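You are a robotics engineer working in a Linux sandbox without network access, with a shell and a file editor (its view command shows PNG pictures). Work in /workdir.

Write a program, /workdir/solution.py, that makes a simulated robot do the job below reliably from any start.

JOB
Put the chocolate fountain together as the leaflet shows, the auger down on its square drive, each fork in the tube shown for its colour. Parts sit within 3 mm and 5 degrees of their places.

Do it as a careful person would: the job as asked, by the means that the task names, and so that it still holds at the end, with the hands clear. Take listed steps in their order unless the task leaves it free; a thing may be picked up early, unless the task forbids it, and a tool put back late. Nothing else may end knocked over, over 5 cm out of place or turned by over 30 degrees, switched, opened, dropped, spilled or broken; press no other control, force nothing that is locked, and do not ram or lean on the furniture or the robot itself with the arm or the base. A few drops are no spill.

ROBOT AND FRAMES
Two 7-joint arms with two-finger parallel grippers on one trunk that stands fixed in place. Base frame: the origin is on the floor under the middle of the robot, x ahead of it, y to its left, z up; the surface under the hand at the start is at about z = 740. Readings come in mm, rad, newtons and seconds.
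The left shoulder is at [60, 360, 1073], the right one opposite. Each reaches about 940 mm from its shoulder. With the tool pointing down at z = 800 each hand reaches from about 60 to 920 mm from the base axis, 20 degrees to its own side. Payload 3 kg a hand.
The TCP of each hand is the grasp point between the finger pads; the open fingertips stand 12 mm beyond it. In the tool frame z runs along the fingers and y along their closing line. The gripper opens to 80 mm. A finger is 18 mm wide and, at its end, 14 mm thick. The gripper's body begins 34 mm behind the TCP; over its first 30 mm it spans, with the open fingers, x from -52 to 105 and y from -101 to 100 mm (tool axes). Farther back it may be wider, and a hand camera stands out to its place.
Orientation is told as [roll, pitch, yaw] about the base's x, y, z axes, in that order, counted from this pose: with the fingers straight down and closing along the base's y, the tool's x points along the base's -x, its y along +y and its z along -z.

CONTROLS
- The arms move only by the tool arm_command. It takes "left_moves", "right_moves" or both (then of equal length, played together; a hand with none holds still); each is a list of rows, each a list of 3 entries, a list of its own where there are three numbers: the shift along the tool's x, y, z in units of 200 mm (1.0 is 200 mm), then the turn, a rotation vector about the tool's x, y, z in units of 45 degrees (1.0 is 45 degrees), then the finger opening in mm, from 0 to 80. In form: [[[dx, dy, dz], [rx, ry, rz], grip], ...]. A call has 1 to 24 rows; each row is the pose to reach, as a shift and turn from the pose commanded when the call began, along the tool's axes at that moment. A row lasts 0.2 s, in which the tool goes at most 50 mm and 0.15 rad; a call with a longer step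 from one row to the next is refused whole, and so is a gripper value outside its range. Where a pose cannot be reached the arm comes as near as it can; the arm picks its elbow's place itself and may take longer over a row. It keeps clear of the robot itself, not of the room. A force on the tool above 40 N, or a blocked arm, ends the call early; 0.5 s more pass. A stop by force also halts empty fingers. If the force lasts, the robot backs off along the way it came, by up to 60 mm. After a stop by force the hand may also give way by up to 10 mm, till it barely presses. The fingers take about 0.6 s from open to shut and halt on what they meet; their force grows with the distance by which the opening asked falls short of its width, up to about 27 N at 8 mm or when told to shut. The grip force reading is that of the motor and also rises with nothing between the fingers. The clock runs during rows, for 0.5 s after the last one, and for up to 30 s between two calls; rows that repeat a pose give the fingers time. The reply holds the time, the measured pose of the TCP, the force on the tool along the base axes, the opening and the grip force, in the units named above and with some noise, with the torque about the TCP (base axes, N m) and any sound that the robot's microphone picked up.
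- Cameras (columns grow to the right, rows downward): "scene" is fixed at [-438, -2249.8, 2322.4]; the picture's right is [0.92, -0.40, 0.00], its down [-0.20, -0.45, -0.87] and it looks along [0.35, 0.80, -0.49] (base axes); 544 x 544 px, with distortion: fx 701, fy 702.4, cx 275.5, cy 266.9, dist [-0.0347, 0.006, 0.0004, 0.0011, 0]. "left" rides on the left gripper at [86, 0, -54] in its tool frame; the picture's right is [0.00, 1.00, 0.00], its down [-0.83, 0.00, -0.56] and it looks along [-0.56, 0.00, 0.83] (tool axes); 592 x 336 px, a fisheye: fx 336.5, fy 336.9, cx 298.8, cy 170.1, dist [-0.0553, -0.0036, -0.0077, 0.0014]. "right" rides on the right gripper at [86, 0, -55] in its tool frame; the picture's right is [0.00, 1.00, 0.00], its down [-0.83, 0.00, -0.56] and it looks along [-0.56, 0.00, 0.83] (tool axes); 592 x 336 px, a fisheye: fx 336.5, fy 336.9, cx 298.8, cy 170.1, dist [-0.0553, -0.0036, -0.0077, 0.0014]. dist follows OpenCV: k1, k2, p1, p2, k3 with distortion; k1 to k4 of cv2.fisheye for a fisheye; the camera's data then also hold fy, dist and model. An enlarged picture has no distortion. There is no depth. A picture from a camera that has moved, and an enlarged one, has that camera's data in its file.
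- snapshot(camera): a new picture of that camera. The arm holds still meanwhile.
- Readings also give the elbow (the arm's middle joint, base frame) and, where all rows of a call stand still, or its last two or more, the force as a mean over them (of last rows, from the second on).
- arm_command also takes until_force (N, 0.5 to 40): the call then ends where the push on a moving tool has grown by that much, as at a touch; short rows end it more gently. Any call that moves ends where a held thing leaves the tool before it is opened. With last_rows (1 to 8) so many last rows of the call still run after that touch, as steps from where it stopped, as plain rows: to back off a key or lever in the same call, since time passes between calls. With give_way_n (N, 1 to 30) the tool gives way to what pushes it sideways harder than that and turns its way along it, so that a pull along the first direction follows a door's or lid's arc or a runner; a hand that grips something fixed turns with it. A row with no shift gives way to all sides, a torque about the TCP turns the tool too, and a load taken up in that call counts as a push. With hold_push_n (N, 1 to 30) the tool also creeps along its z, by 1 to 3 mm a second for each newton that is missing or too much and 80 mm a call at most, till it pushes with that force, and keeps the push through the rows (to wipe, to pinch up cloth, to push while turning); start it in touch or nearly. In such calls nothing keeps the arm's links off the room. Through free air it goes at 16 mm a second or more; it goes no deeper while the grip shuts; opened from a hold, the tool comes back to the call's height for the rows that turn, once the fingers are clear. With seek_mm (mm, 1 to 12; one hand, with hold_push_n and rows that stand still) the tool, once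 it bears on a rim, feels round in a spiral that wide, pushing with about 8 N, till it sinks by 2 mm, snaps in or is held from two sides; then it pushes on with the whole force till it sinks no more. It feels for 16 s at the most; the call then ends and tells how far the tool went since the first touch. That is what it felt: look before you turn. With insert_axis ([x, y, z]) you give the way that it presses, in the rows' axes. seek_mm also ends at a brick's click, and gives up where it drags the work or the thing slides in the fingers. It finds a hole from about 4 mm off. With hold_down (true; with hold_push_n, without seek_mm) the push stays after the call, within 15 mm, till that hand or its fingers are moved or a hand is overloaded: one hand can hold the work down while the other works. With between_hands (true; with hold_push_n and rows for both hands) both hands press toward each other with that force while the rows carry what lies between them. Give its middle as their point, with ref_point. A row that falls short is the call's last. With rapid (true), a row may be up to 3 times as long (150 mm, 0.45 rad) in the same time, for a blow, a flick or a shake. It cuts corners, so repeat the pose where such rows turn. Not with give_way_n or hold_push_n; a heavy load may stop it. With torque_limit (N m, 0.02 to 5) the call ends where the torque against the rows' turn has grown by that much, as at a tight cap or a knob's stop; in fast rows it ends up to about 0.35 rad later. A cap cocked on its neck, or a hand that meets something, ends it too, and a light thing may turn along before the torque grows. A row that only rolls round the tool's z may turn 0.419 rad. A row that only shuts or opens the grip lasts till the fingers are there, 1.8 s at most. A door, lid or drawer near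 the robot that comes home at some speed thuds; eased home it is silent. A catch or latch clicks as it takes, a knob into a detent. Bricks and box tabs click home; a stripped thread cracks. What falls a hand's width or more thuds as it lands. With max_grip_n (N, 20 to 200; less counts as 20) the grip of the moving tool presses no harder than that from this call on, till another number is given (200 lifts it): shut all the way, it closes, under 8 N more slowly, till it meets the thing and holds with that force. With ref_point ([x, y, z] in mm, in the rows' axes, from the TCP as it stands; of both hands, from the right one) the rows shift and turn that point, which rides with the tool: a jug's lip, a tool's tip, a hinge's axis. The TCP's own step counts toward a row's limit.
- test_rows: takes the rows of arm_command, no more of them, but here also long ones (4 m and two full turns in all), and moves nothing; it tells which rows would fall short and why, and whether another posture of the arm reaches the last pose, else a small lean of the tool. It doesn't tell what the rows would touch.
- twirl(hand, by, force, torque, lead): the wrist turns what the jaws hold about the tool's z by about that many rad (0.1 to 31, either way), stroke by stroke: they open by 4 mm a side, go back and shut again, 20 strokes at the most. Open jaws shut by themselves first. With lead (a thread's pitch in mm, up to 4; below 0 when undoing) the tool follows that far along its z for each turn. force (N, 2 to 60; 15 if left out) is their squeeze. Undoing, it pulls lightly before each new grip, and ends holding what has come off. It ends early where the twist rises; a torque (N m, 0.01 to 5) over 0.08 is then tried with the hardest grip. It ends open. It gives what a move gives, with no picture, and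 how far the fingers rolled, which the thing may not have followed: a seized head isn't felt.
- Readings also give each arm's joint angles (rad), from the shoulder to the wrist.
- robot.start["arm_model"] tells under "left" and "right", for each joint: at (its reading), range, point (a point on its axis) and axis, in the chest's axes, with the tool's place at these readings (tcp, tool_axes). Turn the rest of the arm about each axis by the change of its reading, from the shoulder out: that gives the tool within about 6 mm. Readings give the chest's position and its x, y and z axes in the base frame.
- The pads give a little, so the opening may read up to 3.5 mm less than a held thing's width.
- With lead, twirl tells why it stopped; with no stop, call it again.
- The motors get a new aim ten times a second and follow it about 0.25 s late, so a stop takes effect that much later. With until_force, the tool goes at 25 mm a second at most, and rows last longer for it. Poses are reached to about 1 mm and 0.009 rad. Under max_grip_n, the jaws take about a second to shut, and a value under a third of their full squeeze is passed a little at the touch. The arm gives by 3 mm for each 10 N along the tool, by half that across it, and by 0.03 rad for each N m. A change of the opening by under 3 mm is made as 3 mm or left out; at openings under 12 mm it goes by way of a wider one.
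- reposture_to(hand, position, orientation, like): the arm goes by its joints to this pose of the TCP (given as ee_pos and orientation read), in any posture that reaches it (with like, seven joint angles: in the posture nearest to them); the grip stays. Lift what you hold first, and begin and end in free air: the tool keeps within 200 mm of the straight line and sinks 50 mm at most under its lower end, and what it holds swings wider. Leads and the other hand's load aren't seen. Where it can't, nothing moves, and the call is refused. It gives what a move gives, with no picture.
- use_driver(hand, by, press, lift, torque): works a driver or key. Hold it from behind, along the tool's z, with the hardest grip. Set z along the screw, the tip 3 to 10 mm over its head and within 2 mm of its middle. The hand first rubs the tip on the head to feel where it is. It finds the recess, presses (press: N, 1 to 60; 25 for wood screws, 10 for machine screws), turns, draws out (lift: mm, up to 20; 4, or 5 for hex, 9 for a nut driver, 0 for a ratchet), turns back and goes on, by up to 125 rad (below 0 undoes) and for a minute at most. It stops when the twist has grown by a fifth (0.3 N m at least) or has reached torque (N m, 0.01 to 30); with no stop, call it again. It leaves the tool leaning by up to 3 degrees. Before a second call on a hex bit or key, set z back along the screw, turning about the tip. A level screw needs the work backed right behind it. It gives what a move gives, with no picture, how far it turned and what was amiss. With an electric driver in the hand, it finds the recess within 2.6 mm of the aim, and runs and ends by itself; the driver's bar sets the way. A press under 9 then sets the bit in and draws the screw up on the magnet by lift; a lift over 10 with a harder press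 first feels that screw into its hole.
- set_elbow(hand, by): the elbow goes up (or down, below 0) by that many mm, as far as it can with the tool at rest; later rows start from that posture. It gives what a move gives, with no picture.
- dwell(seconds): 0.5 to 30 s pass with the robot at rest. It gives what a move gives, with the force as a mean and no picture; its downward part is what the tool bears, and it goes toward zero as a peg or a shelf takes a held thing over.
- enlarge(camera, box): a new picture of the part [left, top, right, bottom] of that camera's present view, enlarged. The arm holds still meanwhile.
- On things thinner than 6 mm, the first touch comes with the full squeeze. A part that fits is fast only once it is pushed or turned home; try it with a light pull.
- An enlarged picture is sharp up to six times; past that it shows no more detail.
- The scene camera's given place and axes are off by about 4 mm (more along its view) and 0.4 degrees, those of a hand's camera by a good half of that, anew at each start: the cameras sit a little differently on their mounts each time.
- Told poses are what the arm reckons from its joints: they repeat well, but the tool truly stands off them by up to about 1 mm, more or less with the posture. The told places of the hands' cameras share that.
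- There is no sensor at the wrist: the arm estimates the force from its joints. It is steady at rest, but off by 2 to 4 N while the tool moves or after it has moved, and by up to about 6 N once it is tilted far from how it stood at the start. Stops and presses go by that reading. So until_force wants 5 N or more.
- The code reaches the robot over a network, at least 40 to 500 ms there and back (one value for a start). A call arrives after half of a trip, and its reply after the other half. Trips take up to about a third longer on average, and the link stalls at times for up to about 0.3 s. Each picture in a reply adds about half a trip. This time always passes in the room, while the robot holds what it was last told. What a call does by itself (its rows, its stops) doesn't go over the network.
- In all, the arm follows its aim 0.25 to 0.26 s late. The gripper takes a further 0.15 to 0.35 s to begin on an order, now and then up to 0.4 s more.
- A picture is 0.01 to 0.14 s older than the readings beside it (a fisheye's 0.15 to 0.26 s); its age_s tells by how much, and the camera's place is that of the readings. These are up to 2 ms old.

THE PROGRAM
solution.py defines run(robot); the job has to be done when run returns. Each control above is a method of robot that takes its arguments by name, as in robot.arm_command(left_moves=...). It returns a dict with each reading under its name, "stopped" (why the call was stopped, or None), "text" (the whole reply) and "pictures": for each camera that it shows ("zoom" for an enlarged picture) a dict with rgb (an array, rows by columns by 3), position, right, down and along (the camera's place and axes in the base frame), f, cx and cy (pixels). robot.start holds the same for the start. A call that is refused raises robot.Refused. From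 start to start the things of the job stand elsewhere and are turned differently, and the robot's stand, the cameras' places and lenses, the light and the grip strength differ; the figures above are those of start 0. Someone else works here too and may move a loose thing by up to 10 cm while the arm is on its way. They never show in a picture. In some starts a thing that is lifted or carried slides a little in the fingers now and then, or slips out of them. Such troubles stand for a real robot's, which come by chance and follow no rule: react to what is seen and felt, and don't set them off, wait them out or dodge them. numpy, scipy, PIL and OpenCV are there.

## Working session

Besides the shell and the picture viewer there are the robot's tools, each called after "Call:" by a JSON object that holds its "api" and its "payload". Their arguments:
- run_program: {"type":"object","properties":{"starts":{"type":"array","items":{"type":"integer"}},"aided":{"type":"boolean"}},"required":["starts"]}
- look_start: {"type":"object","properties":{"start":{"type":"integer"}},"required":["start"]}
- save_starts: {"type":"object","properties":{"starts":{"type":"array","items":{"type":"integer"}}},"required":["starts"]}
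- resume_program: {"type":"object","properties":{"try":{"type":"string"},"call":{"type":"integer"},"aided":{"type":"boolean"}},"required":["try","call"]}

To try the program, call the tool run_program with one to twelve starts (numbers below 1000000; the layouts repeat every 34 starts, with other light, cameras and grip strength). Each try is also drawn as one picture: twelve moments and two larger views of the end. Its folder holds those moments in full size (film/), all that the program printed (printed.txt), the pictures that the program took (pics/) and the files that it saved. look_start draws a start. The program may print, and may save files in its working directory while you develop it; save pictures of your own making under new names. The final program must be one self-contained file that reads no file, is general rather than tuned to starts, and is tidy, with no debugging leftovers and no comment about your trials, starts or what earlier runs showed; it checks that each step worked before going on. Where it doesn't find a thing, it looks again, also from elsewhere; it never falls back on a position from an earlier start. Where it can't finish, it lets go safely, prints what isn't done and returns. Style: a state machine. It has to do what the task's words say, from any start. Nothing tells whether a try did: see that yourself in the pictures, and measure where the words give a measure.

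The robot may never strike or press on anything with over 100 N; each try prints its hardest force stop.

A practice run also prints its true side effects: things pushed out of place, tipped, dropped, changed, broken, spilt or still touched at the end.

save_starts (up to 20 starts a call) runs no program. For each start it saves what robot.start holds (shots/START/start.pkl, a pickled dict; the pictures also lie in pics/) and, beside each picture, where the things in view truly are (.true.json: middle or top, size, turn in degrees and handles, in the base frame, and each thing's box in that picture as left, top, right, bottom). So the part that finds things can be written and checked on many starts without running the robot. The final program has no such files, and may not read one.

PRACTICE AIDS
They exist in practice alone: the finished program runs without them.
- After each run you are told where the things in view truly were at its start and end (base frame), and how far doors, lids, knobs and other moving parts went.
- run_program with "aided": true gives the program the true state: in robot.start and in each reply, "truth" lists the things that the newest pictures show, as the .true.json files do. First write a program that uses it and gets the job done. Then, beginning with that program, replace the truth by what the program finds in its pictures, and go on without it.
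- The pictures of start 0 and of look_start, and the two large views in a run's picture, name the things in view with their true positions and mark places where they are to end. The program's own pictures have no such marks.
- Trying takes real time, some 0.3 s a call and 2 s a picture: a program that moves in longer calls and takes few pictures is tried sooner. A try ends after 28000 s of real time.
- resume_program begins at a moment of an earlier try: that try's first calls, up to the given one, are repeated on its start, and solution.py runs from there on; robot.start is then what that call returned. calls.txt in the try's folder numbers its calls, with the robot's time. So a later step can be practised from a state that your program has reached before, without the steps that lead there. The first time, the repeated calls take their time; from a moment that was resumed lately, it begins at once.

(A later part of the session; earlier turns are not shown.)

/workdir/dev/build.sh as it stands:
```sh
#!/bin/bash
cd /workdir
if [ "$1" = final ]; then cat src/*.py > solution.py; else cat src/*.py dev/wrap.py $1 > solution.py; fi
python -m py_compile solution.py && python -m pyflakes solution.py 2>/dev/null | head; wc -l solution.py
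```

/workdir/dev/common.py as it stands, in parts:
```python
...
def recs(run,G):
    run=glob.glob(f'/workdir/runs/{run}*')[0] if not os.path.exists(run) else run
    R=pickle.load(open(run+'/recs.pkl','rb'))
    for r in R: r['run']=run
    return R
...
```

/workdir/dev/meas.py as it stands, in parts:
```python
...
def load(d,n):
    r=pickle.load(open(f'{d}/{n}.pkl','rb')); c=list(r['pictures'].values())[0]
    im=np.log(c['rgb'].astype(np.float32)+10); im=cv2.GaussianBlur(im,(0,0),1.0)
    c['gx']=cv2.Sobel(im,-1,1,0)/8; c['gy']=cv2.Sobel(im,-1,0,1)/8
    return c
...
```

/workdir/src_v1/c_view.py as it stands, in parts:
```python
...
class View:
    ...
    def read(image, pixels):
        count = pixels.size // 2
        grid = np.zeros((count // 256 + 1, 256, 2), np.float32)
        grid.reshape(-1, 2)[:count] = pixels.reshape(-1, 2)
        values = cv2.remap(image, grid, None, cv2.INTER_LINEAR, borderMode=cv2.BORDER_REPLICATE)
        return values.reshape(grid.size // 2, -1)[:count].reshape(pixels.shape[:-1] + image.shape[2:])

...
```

Call:
{"api": "run_program", "payload": {"starts": [7,27,28,3,4,5,6,9,10,11,12,13], "aided": true}}

```text
start 7: the program ran to its end; ended at 1078 s after 736 calls; force stops 0; side effects: none; picture: runs/028_start7/film.png
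truly, at the start (base frame, mm): fountain base middle [418.0, 49.0, 797.0], turned -152.0 degrees; fountain basin middle [594.0, 297.0, 760.0], turned -83.0 degrees; riser tube middle [686.0, 105.0, 774.0], turned 140.0 degrees; large tier middle [391.0, 486.0, 758.0], turned 107.0 degrees; riser tube middle [913.0, -246.0, 774.0], turned 173.0 degrees; medium tier middle [916.0, 502.0, 757.0], turned 125.0 degrees; riser tube middle [922.0, -145.0, 774.0], turned 94.0 degrees; small tier middle [767.0, 240.0, 756.0], turned -96.0 degrees; fountain crown middle [756.0, -9.0, 756.0], turned -163.0 degrees; auger middle [772.0, 359.0, 850.0], turned -79.0 degrees; dipping fork middle [724.0, -164.0, 760.0], turned -101.0 degrees; dipping fork middle [738.0, -93.0, 760.0], turned -101.0 degrees; dipping fork middle [717.0, -199.0, 760.0], turned -101.0 degrees; dipping fork middle [731.0, -129.0, 760.0], turned -101.0 degrees; fork rest middle [716.0, -144.0, 749.0], turned -101.0 degrees; gable wall middle [657.0, -445.0, 796.0], turned -90.0 degrees
truly, at the end (base frame, mm): fountain base middle [418.0, 49.0, 797.0], turned -152.0 degrees; fountain basin middle [447.0, 63.0, 845.0], turned -113.0 degrees; riser tube middle [448.0, 63.0, 876.0], turned 125.0 degrees; large tier middle [448.0, 63.0, 879.0], turned 46.0 degrees; riser tube middle [449.0, 63.0, 987.0], turned 30.0 degrees; medium tier middle [448.0, 63.0, 936.0], turned -93.0 degrees; riser tube middle [449.0, 63.0, 931.0], turned -123.0 degrees; small tier middle [449.0, 63.0, 993.0], turned -164.0 degrees; fountain crown middle [449.0, 63.0, 1025.0], turned -148.0 degrees; auger middle [448.0, 64.0, 941.0], turned -149.0 degrees; dipping fork middle [309.0, 56.0, 832.0], turned -62.0 degrees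; dipping fork middle [327.0, 22.0, 832.0], turned -62.0 degrees; dipping fork middle [345.0, -11.0, 832.0], turned -63.0 degrees; dipping fork middle [363.0, -45.0, 832.0], turned -62.0 degrees; door slab middle [531.0, -445.0, 774.0], turned -90.0 degrees; side wall middle [573.0, -445.0, 776.0], turned -90.0 degrees
END progress 13 troubles {} calls 736 cpu 69 t 1078.0

start 27: the program ran to its end; ended at 1372 s after 754 calls; force stops 0; side effects: none; picture: runs/028_start27/film.png
truly, at the start (base frame, mm): fountain base middle [498.0, 102.0, 797.0], turned 132.0 degrees; fountain basin middle [616.0, 375.0, 760.0], turned -80.0 degrees; riser tube middle [802.0, 8.0, 774.0], turned -131.0 degrees; large tier middle [547.0, 611.0, 758.0], turned -47.0 degrees; riser tube middle [513.0, -93.0, 774.0], turned -172.0 degrees; medium tier middle [928.0, 569.0, 757.0], turned -74.0 degrees; riser tube middle [805.0, -140.0, 774.0], turned -128.0 degrees; small tier middle [821.0, 323.0, 756.0], turned -100.0 degrees; fountain crown middle [706.0, 68.0, 756.0], turned -64.0 degrees; auger middle [834.0, 446.0, 850.0], turned -92.0 degrees; dipping fork middle [664.0, -169.0, 760.0], turned -85.0 degrees; dipping fork middle [659.0, -97.0, 760.0], turned -85.0 degrees; dipping fork middle [667.0, -205.0, 760.0], turned -85.0 degrees; dipping fork middle [661.0, -133.0, 760.0], turned -85.0 degrees; door slab middle [581.0, -395.0, 774.0], turned -90.0 degrees; side wall middle [623.0, -395.0, 776.0], turned -90.0 degrees
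truly, at the end (base frame, mm): fountain base middle [498.0, 102.0, 797.0], turned 132.0 degrees; fountain basin middle [519.0, 77.0, 845.0], turned -103.0 degrees; riser tube middle [519.0, 77.0, 931.0], turned 10.0 degrees; large tier middle [520.0, 77.0, 879.0], turned -152.0 degrees; riser tube middle [519.0, 77.0, 876.0], turned 174.0 degrees; medium tier middle [518.0, 77.0, 936.0], turned 75.0 degrees; riser tube middle [519.0, 77.0, 987.0], turned -98.0 degrees; small tier middle [519.0, 77.0, 993.0], turned -160.0 degrees; fountain crown middle [519.0, 77.0, 1025.0], turned -134.0 degrees; auger middle [519.0, 76.0, 941.0], turned -139.0 degrees; dipping fork middle [478.0, 209.0, 832.0], turned -123.0 degrees; dipping fork middle [449.0, 183.0, 832.0], turned -138.0 degrees; dipping fork middle [422.0, 158.0, 832.0], turned -138.0 degrees; dipping fork middle [392.0, 133.0, 832.0], turned -138.0 degrees; door slab middle [581.0, -395.0, 774.0], turned -90.0 degrees; side wall middle [623.0, -395.0, 776.0], turned -90.0 degrees
END progress 13 troubles {0: 1} calls 754 cpu 105 t 1371.6

start 28: the program ran to its end; ended at 1311 s after 752 calls; force stops 0; side effects: none; picture: runs/028_start28/film.png
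truly, at the start (base frame, mm): fountain base middle [656.0, -2.0, 797.0], turned -83.0 degrees; fountain basin middle [626.0, 288.0, 760.0], turned 103.0 degrees; riser tube middle [756.0, -181.0, 774.0], turned 161.0 degrees; large tier middle [595.0, 499.0, 758.0], turned 98.0 degrees; riser tube middle [582.0, -362.0, 774.0], turned 51.0 degrees; medium tier middle [915.0, 450.0, 757.0], turned 70.0 degrees; riser tube middle [791.0, -325.0, 774.0], turned 120.0 degrees; small tier middle [803.0, 187.0, 756.0], turned -81.0 degrees; fountain crown middle [929.0, -288.0, 756.0], turned -27.0 degrees; auger middle [843.0, 304.0, 850.0], turned -96.0 degrees; dipping fork middle [613.0, -246.0, 760.0], turned -93.0 degrees; dipping fork middle [617.0, -174.0, 760.0], turned -93.0 degrees; dipping fork middle [611.0, -282.0, 760.0], turned -93.0 degrees; dipping fork middle [615.0, -210.0, 760.0], turned -93.0 degrees; fork rest middle [602.0, -228.0, 749.0], turned -93.0 degrees; gable wall middle [707.0, -495.0, 796.0], turned -90.0 degrees
truly, at the end (base frame, mm): fountain base middle [656.0, -2.0, 797.0], turned -83.0 degrees; fountain basin middle [653.0, 31.0, 845.0], turned 76.0 degrees; riser tube middle [653.0, 31.0, 876.0], turned -146.0 degrees; large tier middle [653.0, 31.0, 879.0], turned -7.0 degrees; riser tube middle [654.0, 31.0, 987.0], turned 96.0 degrees; medium tier middle [653.0, 31.0, 936.0], turned 179.0 degrees; riser tube middle [654.0, 31.0, 931.0], turned 150.0 degrees; small tier middle [655.0, 31.0, 993.0], turned -126.0 degrees; fountain crown middle [655.0, 32.0, 1025.0], turned -113.0 degrees; auger middle [652.0, 31.0, 941.0], turned -85.0 degrees; dipping fork middle [611.0, -100.0, 832.0], turned 7.0 degrees; dipping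 fork middle [650.0, -97.0, 832.0], turned 7.0 degrees; dipping fork middle [688.0, -90.0, 832.0], turned 7.0 degrees; dipping fork middle [724.0, -86.0, 832.0], turned 7.0 degrees; door slab middle [581.0, -495.0, 774.0], turned -90.0 degrees; side wall middle [623.0, -495.0, 776.0], turned -90.0 degrees
END progress 13 troubles {} calls 752 cpu 69 t 1311.2

start 3: the program ran to its end; ended at 1216 s after 764 calls; force stops 1, the hardest at 40 N; side effects: none; picture: runs/028_start3/film.png
truly, at the start (base frame, mm): fountain base middle [578.0, 13.0, 797.0], turned 112.0 degrees; fountain basin middle [583.0, 287.0, 760.0], turned -20.0 degrees; riser tube middle [812.0, -123.0, 774.0], turned -109.0 degrees; large tier middle [544.0, 511.0, 758.0], turned -15.0 degrees; riser tube middle [623.0, -378.0, 774.0], turned -32.0 degrees; medium tier middle [804.0, 421.0, 757.0], turned 169.0 degrees; riser tube middle [822.0, -331.0, 774.0], turned -78.0 degrees; small tier middle [771.0, 101.0, 756.0], turned -6.0 degrees; fountain crown middle [807.0, -43.0, 756.0], turned 82.0 degrees; auger middle [771.0, 212.0, 850.0], turned -119.0 degrees; dipping fork middle [678.0, -240.0, 760.0], turned -95.0 degrees; dipping fork middle [683.0, -168.0, 760.0], turned -95.0 degrees; dipping fork middle [675.0, -276.0, 760.0], turned -95.0 degrees; dipping fork middle [681.0, -204.0, 760.0], turned -95.0 degrees; fork rest middle [667.0, -221.0, 749.0], turned -95.0 degrees; narrow pot middle [771.0, 212.0, 777.0], turned -119.0 degrees
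truly, at the end (base frame, mm): fountain base middle [578.0, 13.0, 797.0], turned 112.0 degrees; fountain basin middle [589.0, -18.0, 845.0], turned -52.0 degrees; riser tube middle [589.0, -18.0, 876.0], turned -94.0 degrees; large tier middle [589.0, -18.0, 879.0], turned -134.0 degrees; riser tube middle [589.0, -18.0, 931.0], turned -84.0 degrees; medium tier middle [589.0, -19.0, 936.0], turned 125.0 degrees; riser tube middle [589.0, -19.0, 987.0], turned -47.0 degrees; small tier middle [589.0, -19.0, 993.0], turned -104.0 degrees; fountain crown middle [590.0, -19.0, 1025.0], turned -31.0 degrees; auger middle [589.0, -18.0, 941.0], turned -65.0 degrees; dipping fork middle [595.0, 118.0, 832.0], turned -158.0 degrees; dipping fork middle [560.0, 107.0, 832.0], turned -158.0 degrees; dipping fork middle [525.0, 92.0, 832.0], turned -158.0 degrees; dipping fork middle [490.0, 77.0, 832.0], turned -159.0 degrees; door slab middle [581.0, -495.0, 774.0], turned -90.0 degrees; side wall middle [623.0, -495.0, 776.0], turned -90.0 degrees
END progress 13 troubles {} calls 764 cpu 73 t 1216.0

start 4: the program ran to its end; ended at 1140 s after 758 calls; force stops 0; side effects: none; picture: runs/028_start4/film.png
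truly, at the start (base frame, mm): fountain base middle [592.0, -2.0, 797.0], turned -106.0 degrees; fountain basin middle [661.0, 257.0, 760.0], turned -88.0 degrees; riser tube middle [866.0, -259.0, 774.0], turned 35.0 degrees; large tier middle [569.0, 462.0, 758.0], turned 29.0 degrees; riser tube middle [775.0, -268.0, 774.0], turned 152.0 degrees; medium tier middle [787.0, 460.0, 757.0], turned 129.0 degrees; riser tube middle [774.0, -188.0, 774.0], turned -110.0 degrees; small tier middle [818.0, 189.0, 756.0], turned -85.0 degrees; fountain crown middle [786.0, 10.0, 756.0], turned 127.0 degrees; auger middle [872.0, 321.0, 850.0], turned -84.0 degrees; dipping fork middle [636.0, -255.0, 760.0], turned -95.0 degrees; dipping fork middle [642.0, -183.0, 760.0], turned -95.0 degrees; dipping fork middle [633.0, -291.0, 760.0], turned -95.0 degrees; dipping fork middle [639.0, -219.0, 760.0], turned -95.0 degrees; fork rest middle [626.0, -236.0, 749.0], turned -95.0 degrees; narrow pot middle [872.0, 321.0, 777.0], turned -84.0 degrees
truly, at the end (base frame, mm): fountain base middle [676.0, 16.0, 797.0], turned -108.0 degrees; fountain basin middle [686.0, 47.0, 845.0], turned -105.0 degrees; riser tube middle [687.0, 47.0, 987.0], turned 57.0 degrees; large tier middle [686.0, 47.0, 879.0], turned -38.0 degrees; riser tube middle [687.0, 47.0, 931.0], turned 175.0 degrees; medium tier middle [687.0, 47.0, 936.0], turned 70.0 degrees; riser tube middle [686.0, 47.0, 876.0], turned -49.0 degrees; small tier middle [688.0, 47.0, 993.0], turned -153.0 degrees; fountain crown middle [687.0, 47.0, 1025.0], turned -82.0 degrees; auger middle [687.0, 47.0, 941.0], turned -113.0 degrees; dipping fork middle [594.0, -56.0, 832.0], turned -32.0 degrees; dipping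 fork middle [630.0, -68.0, 832.0], turned -17.0 degrees; dipping fork middle [666.0, -80.0, 832.0], turned -40.0 degrees; dipping fork middle [703.0, -91.0, 832.0], turned -17.0 degrees; door slab middle [581.0, -495.0, 774.0], turned -90.0 degrees; side wall middle [623.0, -495.0, 776.0], turned -90.0 degrees
END progress 13 troubles {0: 1} calls 758 cpu 91 t 1139.8

start 5: the program ran to its end; ended at 1389 s after 912 calls; force stops 0; side effects: none; picture: runs/028_start5/film.png
truly, at the start (base frame, mm): fountain base middle [491.0, 51.0, 797.0], turned -160.0 degrees; fountain basin middle [581.0, 307.0, 760.0], turned -98.0 degrees; riser tube middle [754.0, -233.0, 774.0], turned 5.0 degrees; large tier middle [530.0, 517.0, 758.0], turned -84.0 degrees; riser tube middle [565.0, -324.0, 774.0], turned -97.0 degrees; medium tier middle [697.0, 520.0, 757.0], turned -158.0 degrees; riser tube middle [401.0, -132.0, 774.0], turned 180.0 degrees; small tier middle [753.0, 245.0, 756.0], turned 95.0 degrees; fountain crown middle [698.0, -22.0, 756.0], turned -54.0 degrees; auger middle [784.0, 374.0, 850.0], turned -114.0 degrees; dipping fork middle [630.0, -189.0, 760.0], turned -92.0 degrees; dipping fork middle [633.0, -117.0, 760.0], turned -92.0 degrees; dipping fork middle [629.0, -225.0, 760.0], turned -92.0 degrees; dipping fork middle [631.0, -153.0, 760.0], turned -92.0 degrees; fork rest middle [619.0, -170.0, 749.0], turned -92.0 degrees; gable wall middle [657.0, -445.0, 796.0], turned -90.0 degrees
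truly, at the end (base frame, mm): fountain base middle [491.0, 51.0, 797.0], turned -160.0 degrees; fountain basin middle [523.0, 61.0, 845.0], turned -121.0 degrees; riser tube middle [522.0, 62.0, 931.0], turned 8.0 degrees; large tier middle [523.0, 61.0, 879.0], turned -137.0 degrees; riser tube middle [522.0, 62.0, 987.0], turned -127.0 degrees; medium tier middle [523.0, 61.0, 936.0], turned 142.0 degrees; riser tube middle [522.0, 61.0, 876.0], turned 165.0 degrees; small tier middle [522.0, 62.0, 993.0], turned 50.0 degrees; fountain crown middle [522.0, 61.0, 1025.0], turned 56.0 degrees; auger middle [522.0, 61.0, 941.0], turned -166.0 degrees; dipping fork middle [384.0, 70.0, 832.0], turned -70.0 degrees; dipping fork middle [397.0, 35.0, 832.0], turned -78.0 degrees; dipping fork middle [411.0, -1.0, 832.0], turned -62.0 degrees; dipping fork middle [424.0, -37.0, 832.0], turned -70.0 degrees; door slab middle [531.0, -445.0, 774.0], turned -90.0 degrees; side wall middle [573.0, -445.0, 776.0], turned -90.0 degrees
END progress 13 troubles {1: 1, 3: 1} calls 912 cpu 117 t 1388.8

start 6: the program ran to its end; ended at 1256 s after 759 calls; force stops 0; side effects: none; picture: runs/028_start6/film.png
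truly, at the start (base frame, mm): fountain base middle [602.0, 16.0, 797.0], turned -16.0 degrees; fountain basin middle [653.0, 274.0, 760.0], turned -96.0 degrees; riser tube middle [508.0, -201.0, 774.0], turned 113.0 degrees; large tier middle [509.0, 482.0, 758.0], turned 69.0 degrees; riser tube middle [803.0, -105.0, 774.0], turned -3.0 degrees; medium tier middle [872.0, 508.0, 757.0], turned 122.0 degrees; riser tube middle [892.0, -216.0, 774.0], turned 133.0 degrees; small tier middle [819.0, 177.0, 756.0], turned -89.0 degrees; fountain crown middle [802.0, 26.0, 756.0], turned 170.0 degrees; auger middle [842.0, 337.0, 850.0], turned -99.0 degrees; dipping fork middle [665.0, -250.0, 760.0], turned -99.0 degrees; dipping fork middle [677.0, -179.0, 760.0], turned -99.0 degrees; dipping fork middle [660.0, -286.0, 760.0], turned -99.0 degrees; dipping fork middle [671.0, -214.0, 760.0], turned -99.0 degrees; fork rest middle [656.0, -230.0, 749.0], turned -99.0 degrees; narrow pot middle [842.0, 337.0, 777.0], turned -99.0 degrees
truly, at the end (base frame, mm): fountain base middle [602.0, 16.0, 797.0], turned -16.0 degrees; fountain basin middle [571.0, 26.0, 845.0], turned -118.0 degrees; riser tube middle [571.0, 26.0, 876.0], turned 135.0 degrees; large tier middle [571.0, 25.0, 879.0], turned -21.0 degrees; riser tube middle [571.0, 26.0, 931.0], turned 13.0 degrees; medium tier middle [572.0, 27.0, 936.0], turned -139.0 degrees; riser tube middle [570.0, 26.0, 987.0], turned 13.0 degrees; small tier middle [571.0, 26.0, 993.0], turned -104.0 degrees; fountain crown middle [570.0, 26.0, 1025.0], turned 26.0 degrees; auger middle [570.0, 26.0, 941.0], turned -109.0 degrees; dipping fork middle [676.0, -64.0, 832.0], turned 74.0 degrees; dipping fork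 middle [689.0, -28.0, 832.0], turned 74.0 degrees; dipping fork middle [697.0, 10.0, 832.0], turned 74.0 degrees; dipping fork middle [707.0, 46.0, 832.0], turned 74.0 degrees; door slab middle [581.0, -495.0, 774.0], turned -90.0 degrees; side wall middle [623.0, -495.0, 776.0], turned -90.0 degrees
END progress 13 troubles {} calls 759 cpu 74 t 1255.9

start 9: the program ran to its end; ended at 1252 s after 842 calls; force stops 0; side effects: none; picture: runs/028_start9/film.png
truly, at the start (base frame, mm): fountain base middle [560.0, 104.0, 797.0], turned -161.0 degrees; fountain basin middle [577.0, 360.0, 760.0], turned -93.0 degrees; riser tube middle [850.0, -138.0, 774.0], turned -87.0 degrees; large tier middle [514.0, 566.0, 758.0], turned -23.0 degrees; riser tube middle [499.0, -251.0, 774.0], turned 77.0 degrees; medium tier middle [759.0, 576.0, 757.0], turned -11.0 degrees; riser tube middle [678.0, -246.0, 774.0], turned -82.0 degrees; small tier middle [766.0, 312.0, 756.0], turned -88.0 degrees; fountain crown middle [758.0, 166.0, 756.0], turned -36.0 degrees; auger middle [834.0, 401.0, 850.0], turned -83.0 degrees; dipping fork middle [556.0, -123.0, 760.0], turned -78.0 degrees; dipping fork middle [540.0, -53.0, 760.0], turned -78.0 degrees; dipping fork middle [563.0, -158.0, 760.0], turned -78.0 degrees; dipping fork middle [548.0, -88.0, 760.0], turned -78.0 degrees; fork rest middle [540.0, -108.0, 749.0], turned -78.0 degrees
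truly, at the end (base frame, mm): fountain base middle [560.0, 104.0, 797.0], turned -161.0 degrees; fountain basin middle [592.0, 114.0, 845.0], turned -116.0 degrees; riser tube middle [593.0, 114.0, 876.0], turned -41.0 degrees; large tier middle [593.0, 113.0, 879.0], turned -89.0 degrees; riser tube middle [592.0, 114.0, 987.0], turned 107.0 degrees; medium tier middle [593.0, 114.0, 936.0], turned -86.0 degrees; riser tube middle [592.0, 114.0, 931.0], turned 30.0 degrees; small tier middle [592.0, 114.0, 993.0], turned -118.0 degrees; fountain crown middle [593.0, 114.0, 1025.0], turned -37.0 degrees; auger middle [592.0, 114.0, 941.0], turned -166.0 degrees; dipping fork middle [455.0, 127.0, 832.0], turned -71.0 degrees; dipping fork middle [466.0, 90.0, 832.0], turned -70.0 degrees; dipping fork middle [478.0, 55.0, 832.0], turned -71.0 degrees; dipping fork middle [491.0, 19.0, 832.0], turned -70.0 degrees; door slab middle [531.0, -395.0, 774.0], turned -90.0 degrees; side wall middle [573.0, -395.0, 776.0], turned -90.0 degrees
END progress 13 troubles {1: 1} calls 842 cpu 99 t 1251.9

start 10: the program ran to its end; ended at 1203 s after 714 calls; force stops 0; side effects: none; picture: runs/028_start10/film.png
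truly, at the start (base frame, mm): fountain base middle [549.0, -13.0, 797.0], turned -169.0 degrees; fountain basin middle [484.0, 238.0, 760.0], turned -176.0 degrees; riser tube middle [828.0, -325.0, 774.0], turned -161.0 degrees; large tier middle [508.0, 455.0, 758.0], turned -143.0 degrees; riser tube middle [524.0, -236.0, 774.0], turned 146.0 degrees; medium tier middle [701.0, 444.0, 757.0], turned 142.0 degrees; riser tube middle [659.0, -374.0, 774.0], turned -137.0 degrees; small tier middle [723.0, 210.0, 756.0], turned -34.0 degrees; fountain crown middle [767.0, -77.0, 756.0], turned -116.0 degrees; auger middle [732.0, 316.0, 850.0], turned -105.0 degrees; dipping fork middle [667.0, -245.0, 760.0], turned -103.0 degrees; dipping fork middle [683.0, -175.0, 760.0], turned -103.0 degrees; dipping fork middle [659.0, -280.0, 760.0], turned -103.0 degrees; dipping fork middle [675.0, -210.0, 760.0], turned -103.0 degrees; fork rest middle [659.0, -225.0, 749.0], turned -103.0 degrees; narrow pot middle [732.0, 316.0, 777.0], turned -105.0 degrees
truly, at the end (base frame, mm): fountain base middle [549.0, -13.0, 797.0], turned -169.0 degrees; fountain basin middle [581.0, -7.0, 845.0], turned 173.0 degrees; riser tube middle [582.0, -6.0, 987.0], turned -125.0 degrees; large tier middle [581.0, -6.0, 879.0], turned 157.0 degrees; riser tube middle [581.0, -6.0, 876.0], turned 170.0 degrees; medium tier middle [582.0, -7.0, 936.0], turned 119.0 degrees; riser tube middle [582.0, -7.0, 931.0], turned -174.0 degrees; small tier middle [581.0, -7.0, 993.0], turned -22.0 degrees; fountain crown middle [582.0, -6.0, 1025.0], turned -24.0 degrees; auger middle [581.0, -7.0, 941.0], turned -169.0 degrees; dipping fork middle [448.0, 24.0, 832.0], turned -79.0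 degrees; dipping fork middle [454.0, -13.0, 832.0], turned -78.0 degrees; dipping fork middle [462.0, -50.0, 832.0], turned -79.0 degrees; dipping fork middle [469.0, -88.0, 832.0], turned -78.0 degrees; door slab middle [531.0, -495.0, 774.0], turned -90.0 degrees; side wall middle [573.0, -495.0, 776.0], turned -90.0 degrees
END progress 13 troubles {} calls 714 cpu 72 t 1203.2

start 11: the program ran to its end; ended at 1142 s after 709 calls; force stops 0; side effects: none; picture: runs/028_start11/film.png
truly, at the start (base frame, mm): fountain base middle [633.0, 38.0, 797.0], turned 180.0 degrees; fountain basin middle [602.0, 252.0, 760.0], turned -92.0 degrees; riser tube middle [598.0, -363.0, 774.0], turned -164.0 degrees; large tier middle [560.0, 457.0, 758.0], turned 37.0 degrees; riser tube middle [686.0, -134.0, 774.0], turned 68.0 degrees; medium tier middle [833.0, 463.0, 757.0], turned -172.0 degrees; riser tube middle [829.0, -354.0, 774.0], turned -110.0 degrees; small tier middle [791.0, 190.0, 756.0], turned -78.0 degrees; fountain crown middle [815.0, 51.0, 756.0], turned -17.0 degrees; auger middle [811.0, 306.0, 850.0], turned -119.0 degrees; dipping fork middle [569.0, -231.0, 760.0], turned -68.0 degrees; dipping fork middle [543.0, -164.0, 760.0], turned -68.0 degrees; dipping fork middle [582.0, -264.0, 760.0], turned -68.0 degrees; dipping fork middle [556.0, -198.0, 760.0], turned -68.0 degrees; fork rest middle [551.0, -219.0, 749.0], turned -68.0 degrees; side wall middle [623.0, -495.0, 776.0], turned -90.0 degrees
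truly, at the end (base frame, mm): fountain base middle [633.0, 38.0, 797.0], turned 180.0 degrees; fountain basin middle [667.0, 37.0, 845.0], turned -106.0 degrees; riser tube middle [667.0, 37.0, 931.0], turned -111.0 degrees; large tier middle [667.0, 37.0, 879.0], turned -9.0 degrees; riser tube middle [667.0, 37.0, 876.0], turned 30.0 degrees; medium tier middle [667.0, 37.0, 936.0], turned 128.0 degrees; riser tube middle [667.0, 37.0, 987.0], turned -78.0 degrees; small tier middle [667.0, 36.0, 993.0], turned 163.0 degrees; fountain crown middle [667.0, 38.0, 1025.0], turned 164.0 degrees; auger middle [667.0, 37.0, 941.0], turned -179.0 degrees; dipping fork middle [540.0, 94.0, 832.0], turned -91.0 degrees; dipping fork middle [540.0, 56.0, 832.0], turned -91.0 degrees; dipping fork middle [540.0, 19.0, 832.0], turned -90.0 degrees; dipping fork middle [540.0, -20.0, 832.0], turned -90.0 degrees; door slab middle [581.0, -495.0, 774.0], turned -90.0 degrees; side wall middle [623.0, -495.0, 776.0], turned -90.0 degrees
END progress 13 troubles {} calls 709 cpu 70 t 1141.5

start 12: the program ran to its end; ended at 1296 s after 664 calls; force stops 0; side effects: none; picture: runs/028_start12/film.png
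truly, at the start (base frame, mm): fountain base middle [549.0, 56.0, 797.0], turned -115.0 degrees; fountain basin middle [577.0, 311.0, 760.0], turned -93.0 degrees; riser tube middle [770.0, -59.0, 774.0], turned -25.0 degrees; large tier middle [472.0, 519.0, 758.0], turned -35.0 degrees; riser tube middle [840.0, -290.0, 774.0], turned -77.0 degrees; medium tier middle [785.0, 500.0, 757.0], turned -176.0 degrees; riser tube middle [655.0, -171.0, 774.0], turned -120.0 degrees; small tier middle [746.0, 167.0, 756.0], turned -115.0 degrees; fountain crown middle [764.0, -159.0, 756.0], turned 57.0 degrees; auger middle [801.0, 374.0, 850.0], turned -90.0 degrees; dipping fork middle [497.0, -195.0, 760.0], turned -83.0 degrees; dipping fork middle [488.0, -123.0, 760.0], turned -83.0 degrees; dipping fork middle [502.0, -230.0, 760.0], turned -83.0 degrees; dipping fork middle [493.0, -159.0, 760.0], turned -83.0 degrees; fork rest middle [483.0, -178.0, 749.0], turned -83.0 degrees; narrow pot middle [801.0, 374.0, 777.0], turned -90.0 degrees
truly, at the end (base frame, mm): fountain base middle [549.0, 56.0, 797.0], turned -115.0 degrees; fountain basin middle [564.0, 85.0, 845.0], turned -115.0 degrees; riser tube middle [564.0, 86.0, 876.0], turned -2.0 degrees; large tier middle [564.0, 86.0, 879.0], turned -104.0 degrees; riser tube middle [563.0, 85.0, 987.0], turned -40.0 degrees; medium tier middle [564.0, 86.0, 936.0], turned 108.0 degrees; riser tube middle [564.0, 86.0, 931.0], turned -90.0 degrees; small tier middle [563.0, 85.0, 993.0], turned -138.0 degrees; fountain crown middle [563.0, 86.0, 1025.0], turned 87.0 degrees; auger middle [564.0, 86.0, 941.0], turned 158.0 degrees; dipping fork middle [458.0, -5.0, 832.0], turned -25.0 degrees; dipping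 fork middle [494.0, -21.0, 832.0], turned -24.0 degrees; dipping fork middle [527.0, -37.0, 832.0], turned -25.0 degrees; dipping fork middle [562.0, -53.0, 832.0], turned -25.0 degrees; door slab middle [531.0, -445.0, 774.0], turned -90.0 degrees; side wall middle [573.0, -445.0, 776.0], turned -90.0 degrees
END progress 13 troubles {} calls 664 cpu 72 t 1295.8

start 13: the program ran to its end; ended at 1363 s after 877 calls; force stops 0; side effects: none; picture: runs/028_start13/film.png
truly, at the start (base frame, mm): fountain base middle [541.0, 17.0, 797.0], turned 169.0 degrees; fountain basin middle [555.0, 264.0, 760.0], turned -83.0 degrees; riser tube middle [775.0, -290.0, 774.0], turned -54.0 degrees; large tier middle [528.0, 503.0, 758.0], turned -38.0 degrees; riser tube middle [749.0, -160.0, 774.0], turned 34.0 degrees; medium tier middle [853.0, 524.0, 757.0], turned -66.0 degrees; riser tube middle [862.0, -196.0, 774.0], turned 175.0 degrees; small tier middle [741.0, 208.0, 756.0], turned -52.0 degrees; fountain crown middle [744.0, 77.0, 756.0], turned 7.0 degrees; auger middle [724.0, 320.0, 850.0], turned -83.0 degrees; dipping fork middle [627.0, -219.0, 760.0], turned -65.0 degrees; dipping fork middle [596.0, -154.0, 760.0], turned -65.0 degrees; dipping fork middle [642.0, -251.0, 760.0], turned -65.0 degrees; dipping fork middle [611.0, -186.0, 760.0], turned -65.0 degrees; fork rest middle [608.0, -208.0, 749.0], turned -65.0 degrees; narrow pot middle [724.0, 320.0, 777.0], turned -83.0 degrees
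truly, at the end (base frame, mm): fountain base middle [541.0, 17.0, 797.0], turned 169.0 degrees; fountain basin middle [573.0, 10.0, 845.0], turned -112.0 degrees; riser tube middle [574.0, 9.0, 987.0], turned -24.0 degrees; large tier middle [573.0, 9.0, 879.0], turned -82.0 degrees; riser tube middle [574.0, 10.0, 876.0], turned 55.0 degrees; medium tier middle [574.0, 10.0, 936.0], turned 39.0 degrees; riser tube middle [574.0, 10.0, 931.0], turned 172.0 degrees; small tier middle [574.0, 10.0, 993.0], turned -53.0 degrees; fountain crown middle [574.0, 9.0, 1025.0], turned -76.0 degrees; auger middle [573.0, 9.0, 941.0], turned -96.0 degrees; dipping fork middle [460.0, 90.0, 832.0], turned -101.0 degrees; dipping fork middle [453.0, 53.0, 832.0], turned -101.0 degrees; dipping fork middle [445.0, 15.0, 832.0], turned -101.0 degrees; dipping fork middle [439.0, -21.0, 832.0], turned -102.0 degrees; door slab middle [531.0, -445.0, 774.0], turned -90.0 degrees; side wall middle [573.0, -445.0, 776.0], turned -90.0 degrees
END progress 13 troubles {2: 2, 3: 1} calls 877 cpu 138 t 1362.7
```

```bash
cd /workdir/; ls runs/028_start28; head -c 1500 runs/028_start28/printed.txt; python - <<'EOF'
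import pickle
R=pickle.load(open('/workdir/runs/028_start28/recs.pkl','rb'))
for t in R[-1]['pic']['truth']: print(t)
EOF
```

```text
calls.txt
film
film.png
log.txt
pics
printed.txt
recs.pkl
solution.py
END progress 13 troubles {} calls 752 cpu 69 t 1311.2
{'name': 'fountain base', 'centre': [656.0, -2.0, 797.0], 'size': [230.0, 166.0, 115.0], 'yaw': -83.0, 'tilt': 0, 'foot_top_z': [740.0, 855.0]}
{'name': 'fountain basin', 'centre': [653.0, 31.0, 845.0], 'size': [188.0, 188.0, 40.0], 'yaw': 76.0, 'tilt': 0, 'foot_top_z': [825.0, 865.0]}
{'name': 'riser tube', 'centre': [653.0, 31.0, 876.0], 'size': [45.0, 45.0, 69.0], 'yaw': -146.0, 'tilt': 0, 'foot_top_z': [841.0, 910.0]}
{'name': 'large tier', 'centre': [653.0, 31.0, 879.0], 'size': [132.0, 132.0, 36.0], 'yaw': -7.0, 'tilt': 0, 'foot_top_z': [861.0, 897.0]}
{'name': 'riser tube', 'centre': [654.0, 31.0, 987.0], 'size': [45.0, 45.0, 69.0], 'yaw': 96.0, 'tilt': 0, 'foot_top_z': [953.0, 1022.0]}
{'name': 'medium tier', 'centre': [653.0, 31.0, 936.0], 'size': [106.0, 106.0, 34.0], 'yaw': 179.0, 'tilt': 0, 'foot_top_z': [919.0, 953.0]}
{'name': 'riser tube', 'centre': [654.0, 31.0, 931.0], 'size': [45.0, 45.0, 69.0], 'yaw': 150.0, 'tilt': 0, 'foot_top_z': [897.0, 966.0]}
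{'name': 'small tier', 'centre': [655.0, 31.0, 993.0], 'size': [80.0, 80.0, 33.0], 'yaw': -126.0, 'tilt': 0, 'foot_top_z': [976.0, 1009.0]}
{'name': 'fountain crown', 'centre': [655.0, 32.0, 1025.0], 'size': [58.0, 58.0, 33.0], 'yaw': -113.0, 'tilt': 0, 'foot_top_z': [1009.0, 1042.0]}
{'name': 'auger', 'centre': [652.0, 31.0, 941.0], 'size': [28.0, 28.0, 205.0], 'yaw': -85.0, 'tilt': 0, 'foot_top_z': [839.0, 1044.0]}
{'name': 'dipping fork', 'centre': [611.0, -100.0, 832.0], 'size': [13.0, 13.0, 144.0], 'yaw': 7.0, 'tilt': 0, 'foot_top_z': [760.0, 904.0]}
{'name': 'dipping fork', 'centre': [650.0, -97.0, 832.0], 'size': [13.0, 13.0, 144.0], 'yaw': 7.0, 'tilt': 0, 'foot_top_z': [760.0, 904.0]}
{'name': 'dipping fork', 'centre': [688.0, -90.0, 832.0], 'size': [13.0, 13.0, 144.0], 'yaw': 7.0, 'tilt': 0, 'foot_top_z': [760.0, 904.0]}
{'name': 'dipping fork', 'centre': [724.0, -86.0, 832.0], 'size': [13.0, 13.0, 144.0], 'yaw': 7.0, 'tilt': 0, 'foot_top_z': [760.0, 904.0]}
{'name': 'fork rest', 'centre': [602.0, -228.0, 749.0], 'size': [140.0, 100.0, 18.0], 'yaw': -93.0, 'tilt': 0, 'foot_top_z': [740.0, 758.0]}
{'name': 'leaflet', 'centre': [974.0, 40.0, 873.0], 'size': [420.0, 193.0, 265.0], 'yaw': -90.0, 'tilt': 0, 'foot_top_z': [740.0, 1005.0]}
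```

View /workdir/runs/028_start28/film.png

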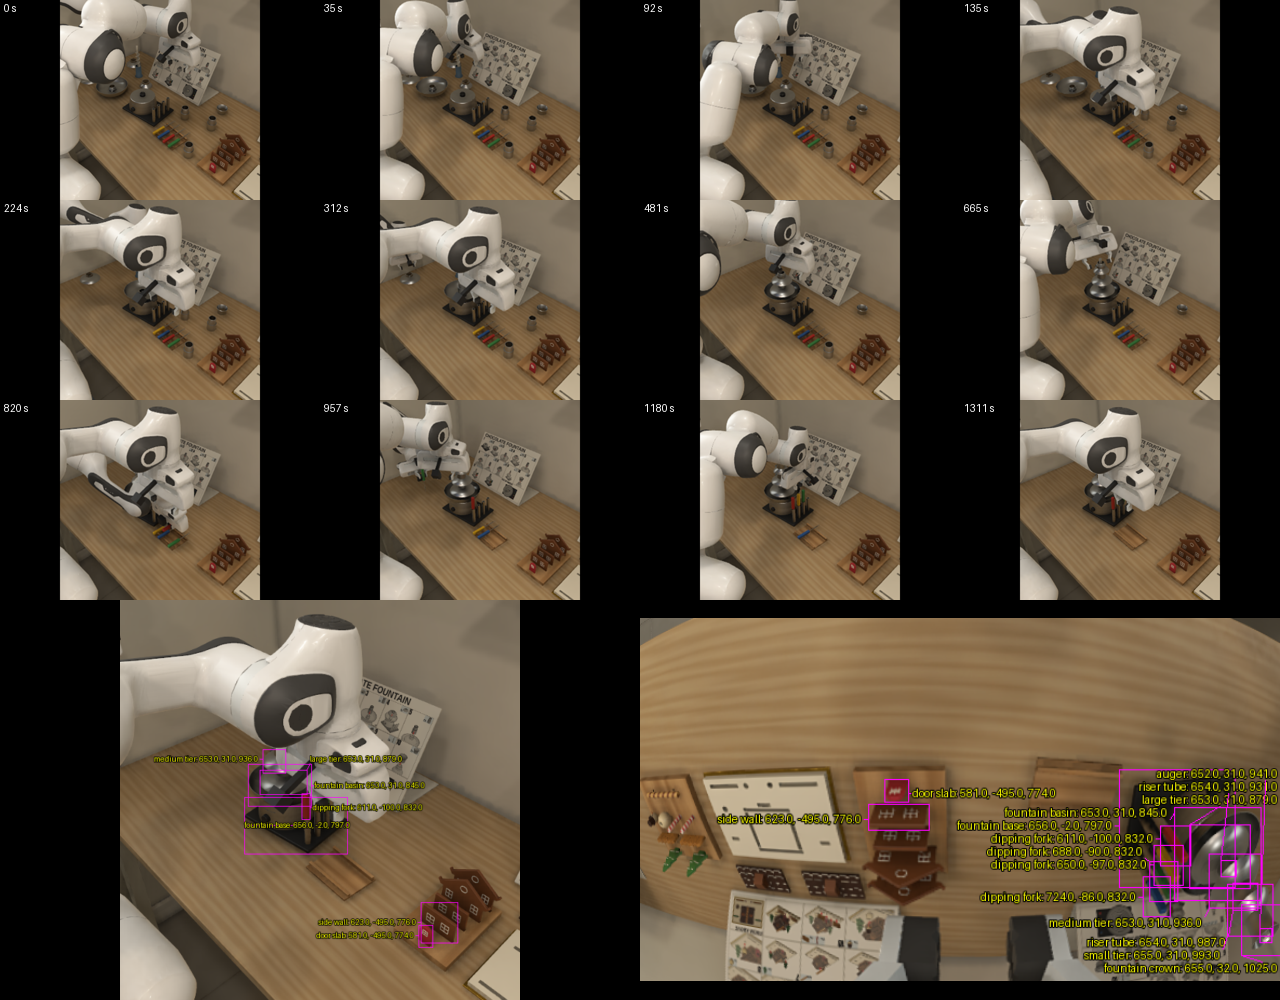

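```bash
cd /workdir/; cat > dev/off.py <<'EOF'
import pickle,glob,sys,numpy as np
np.set_printoptions(suppress=True,precision=1,linewidth=200)
rows=[];A=[]
for d in sorted(sum((glob.glob(f'runs/{r}_start*') for r in sys.argv[1:]),[])):
    try:
        if 'progress 13' not in open(d+'/printed.txt').read(): continue
        R=pickle.load(open(d+'/recs.pkl','rb'))
    except Exception: continue
    L={}
    for r in R[-25:]:
        for t in r['pic'].get('truth',[]): L[(t['name'],round(t['centre'][2]/5) if 'riser' in t['name'] else 0)]=t
    if ('fountain base',0) not in L: continue
    b=L[('fountain base',0)]; a=np.radians(b['yaw']); M=np.array([[np.cos(a),np.sin(a)],[-np.sin(a),np.cos(a)]])
    P=sorted([t for t in L.values() if t['centre'][2]>840 and t['name'] not in('leaflet','auger') and np.hypot(*(np.array(t['centre'][:2])-b['centre'][:2]))<45],key=lambda t:t['foot_top_z'][0])+[L[('auger',0)]]
    if len(P)!=9: continue
    O=np.array([M@(np.array(t['centre'][:2])-b['centre'][:2]) for t in P]); rows.append((d,O,M,[t['tilt'] for t in P]))
O=np.array([r[1] for r in rows]); print(len(rows),'mean',O.mean(0).T); c=O.mean((0,1)); print(c)
c=np.array([c[0],0]); D=np.hypot(*(O-c).transpose(2,0,1)); print('rms',np.sqrt((D**2).mean(0)),'max',D.max(0))
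for (d,o,M,tl),dd in zip(rows,D):
    if dd.max()>2.2 or max(tl)>1: print(d,dd,(o[7]-c)@M,tl)
print('world mean',np.mean([(o-c)@M for _,o,M,_ in rows],0).T)
EOF
python dev/off.py 024 025 026 027 028
```

```text
32 mean [[-32.9 -32.8 -32.9 -32.9 -33.1 -33.  -32.9 -33.1 -33.2]
 [  1.1   1.1   1.2   1.2   1.2   1.3   1.3   1.2   0.9]]
[-33.    1.2]
rms [1.4 1.5 1.7 1.6 1.7 1.9 2.  1.9 1.2] max [2.4 2.4 2.9 3.3 3.3 3.3 3.3 3.3 2.3]
runs/024_start7 [1.7 2.4 2.4 1.  1.7 1.7 1.  1.7 1. ] [ 0.9 -1.5] [0, 0, 0, 0, 0, 0, 0, 0, 0]
runs/025_start16 [1.2 1.2 2.2 1.5 2.2 2.4 2.9 2.9 0.2] [ 2.2 -2. ] [0, 0, 0, 0, 0, 0, 0, 0, 0]
runs/026_start2 [2.3 2.3 2.3 3.3 3.3 3.3 3.3 3.3 1.4] [ 3.3 -0.5] [0, 0, 0, 0, 0, 0, 0, 0, 0]
runs/026_start23 [1.6 1.6 1.9 2.6 1.9 2.6 2.6 2.8 1.6] [ 1.  -2.6] [0, 0, 0, 0, 0, 0, 0, 0, 0]
runs/026_start32 [1.7 1.9 2.9 1.9 1.9 2.9 3.2 1.9 1. ] [ 0.6 -1.8] [0, 0, 0, 0, 0, 0, 0, 0, 0]
runs/026_start8 [2.  2.1 2.  2.1 1.2 3.1 3.1 3.1 1. ] [ 3.  -0.7] [0, 0, 0, 0, 0, 0, 0, 0, 0]
runs/027_start16 [1.2 1.5 2.4 1.2 1.2 1.2 1.2 1.5 0.2] [ 1.2 -1. ] [0, 0, 0, 0, 0, 0, 0, 0, 0]
runs/027_start18 [1.7 1.7 1.7 1.7 1.7 2.5 1.7 2.5 2.3] [2.2 1.3] [0, 0, 0, 0, 0, 0, 0, 0, 0]
runs/027_start19 [1.  1.  1.  1.  2.  2.3 2.3 2.3 0. ] [ 1. -2.] [0, 0, 0, 0, 0, 0, 0, 0, 0]
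runs/027_start24 [0.7 2.  2.9 2.  2.9 2.7 2.7 1.7 0.7] [1.7 0.1] [0, 0, 0, 0, 0, 0, 0, 0, 0]
runs/027_start25 [2.4 2.4 2.4 1.6 2.3 2.3 3.  3.  1.6] [ 2.  -2.2] [0, 0, 0, 0, 0, 0, 0, 0, 0]
runs/028_start11 [1.4 1.4 1.4 1.4 1.4 1.4 2.2 1.  1.4] [1. 0.] [0, 0, 0, 0, 0, 0, 0, 0, 0]
runs/028_start28 [1.1 1.1 1.1 2.  1.1 2.  3.  3.3 0.3] [3.  1.3] [0, 0, 0, 0, 0, 0, 0, 0, 0]
runs/028_start6 [1.1 1.1 0.7 1.1 2.6 1.  1.1 1.  1. ] [-0.3  0.9] [0, 0, 0, 0, 0, 0, 0, 0, 0]
runs/028_start7 [1.5 1.7 1.7 2.4 1.7 2.4 2.4 2.4 1. ] [ 1.9 -1.5] [0, 0, 0, 0, 0, 0, 0, 0, 0]
runs/028_start9 [1.1 2.  2.5 1.1 2.  1.1 1.1 2.  1.1] [ 1.8 -0.7] [0, 0, 0, 0, 0, 0, 0, 0, 0]
world mean [[ 0.4  0.6  0.7  0.6  0.8  0.8  0.9  0.9  0.1]
 [-0.4 -0.5 -0.6 -0.4 -0.4 -0.7 -0.7 -0.6 -0.3]]
```

```bash
cd /workdir/; sed -i 's/c=np.array(\[c\[0\],0\]); /c=np.array([-33.05,1.05]); /; s/dd.max()>2.2/dd.max()>2.4/' dev/off.py; python dev/off.py 024 025 026 027 028; grep -h "down#" runs/028_start28/log.txt | head -12; grep -A1 "sight_tower" runs/028_start28/log.txt | grep fit
```

```text
32 mean [[-32.9 -32.8 -32.9 -32.9 -33.1 -33.  -32.9 -33.1 -33.2]
 [  1.1   1.1   1.2   1.2   1.2   1.3   1.3   1.2   0.9]]
[-33.    1.2]
rms [0.8 1.1 1.2 1.1 1.2 1.4 1.5 1.5 0.7] max [1.4 1.8 2.8 2.3 2.3 2.8 2.8 2.8 1.3]
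runs/026_start32 [0.9 1.8 2.8 1.8 1.8 2.8 2.8 1.8 0.9] [-0.5 -1.8] [0, 0, 0, 0, 0, 0, 0, 0, 0]
runs/027_start19 [1.4 1.4 1.4 1.4 2.2 2.8 2.8 2.8 1.1] [ 2.1 -2. ] [0, 0, 0, 0, 0, 0, 0, 0, 0]
world mean [[ 0.1  0.3  0.4  0.3  0.5  0.5  0.6  0.6 -0.2]
 [-0.1 -0.2 -0.3 -0.2 -0.1 -0.4 -0.4 -0.4  0. ]]
   down#116 high 0.6 foot-off [ 0.5 -0.4] yaw -30 F[-0.1, 2.4, 0.3]
   down#152 high -0.7 foot-off [ 0.4 -0.1] yaw 30 F[1.7, 0.6, -0.5]
   down#187 high 0.4 foot-off [ 0.8 -0.2] yaw -30 F[-0.7, -0.1, 0.2]
   down#224 high -0.8 foot-off [1.1 0.4] yaw 30 F[1.1, 0.2, -1.1]
   down#261 high -0.1 foot-off [ 0.2 -0.2] yaw -45 F[-0.3, 3.5, 1.4]
   down#297 high -0.3 foot-off [0.4 0.2] yaw 30 F[1.1, 0.6, -1.0]
   down#332 high 1.1 foot-off [ 0.5 -0.3] yaw -30 F[-0.3, 2.8, 2.9]
   down#363 high 13.5 foot-off [-0.9 -0.6] yaw -30 F[-2.6, 1.0, 3.9]
   down#368 high 1.3 foot-off [-1.2 -1.6] yaw 3 F[-0.1, 3.2, 3.2]
   down#433 high -0.5 foot-off [0.4 0.7] yaw 120 F[1.7, -0.2, -0.1]
   down#510 high -0.2 foot-off [-0.   0.3] yaw 97 F[0.8, 0.3, -0.2]
   down#582 high 1.0 foot-off [0.5 0.6] yaw 97 F[1.7, 0.2, -1.2]
   fit#97 base 0.69 d[-0.4  0.   0.1] up[0. 0.] ERR[0.8 1.2 0.1] tilt0 dyaw0.1
   fit#131 basin 0.60 d[-1.3  0.5 -0.1] up[0. 0.] ERR[-0.4  0.4 -0.1] tilt0
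   fit#165 riser 0.59 d[ 1.9 -0.9  0.1] up[0. 0.] ERR[ 1.5 -0.5 -0.4] tilt0
   fit#199 riser 0.69 d[-1.2  0.9  0. ] up[0. 0.] ERR[-0.7  0.4 -0.5] tilt0
   fit#235 riser 0.66 d[ 2.1 -0.7  0.2] up[0. 0.] ERR[ 0.4 -1.3 -0.3] tilt0
   fit#273 riser 0.67 d[-1.2  0.9 -0. ] up[0. 0.] ERR[-0.8  0.5 -0.5] tilt0
   fit#309 riser 0.61 d[ 2.1 -1.1  0.2] up[0. 0.] ERR[ 1.3 -0.5  0.7] tilt0
   fit#339 riser 0.62 d[ 0.8 -0.2  0. ] up[0. 0.] ERR[ 2.1 -0.7  0.5] tilt0
   fit#387 riser 0.76 d[-2.5  0.5  0.1] up[0. 0.] ERR[-0.4 -0.2  0.6] tilt0
```

```bash
cd /workdir/; dev/build.sh final; cp solution.py dev/final_v1.py
```

```text
2094 solution.py
```

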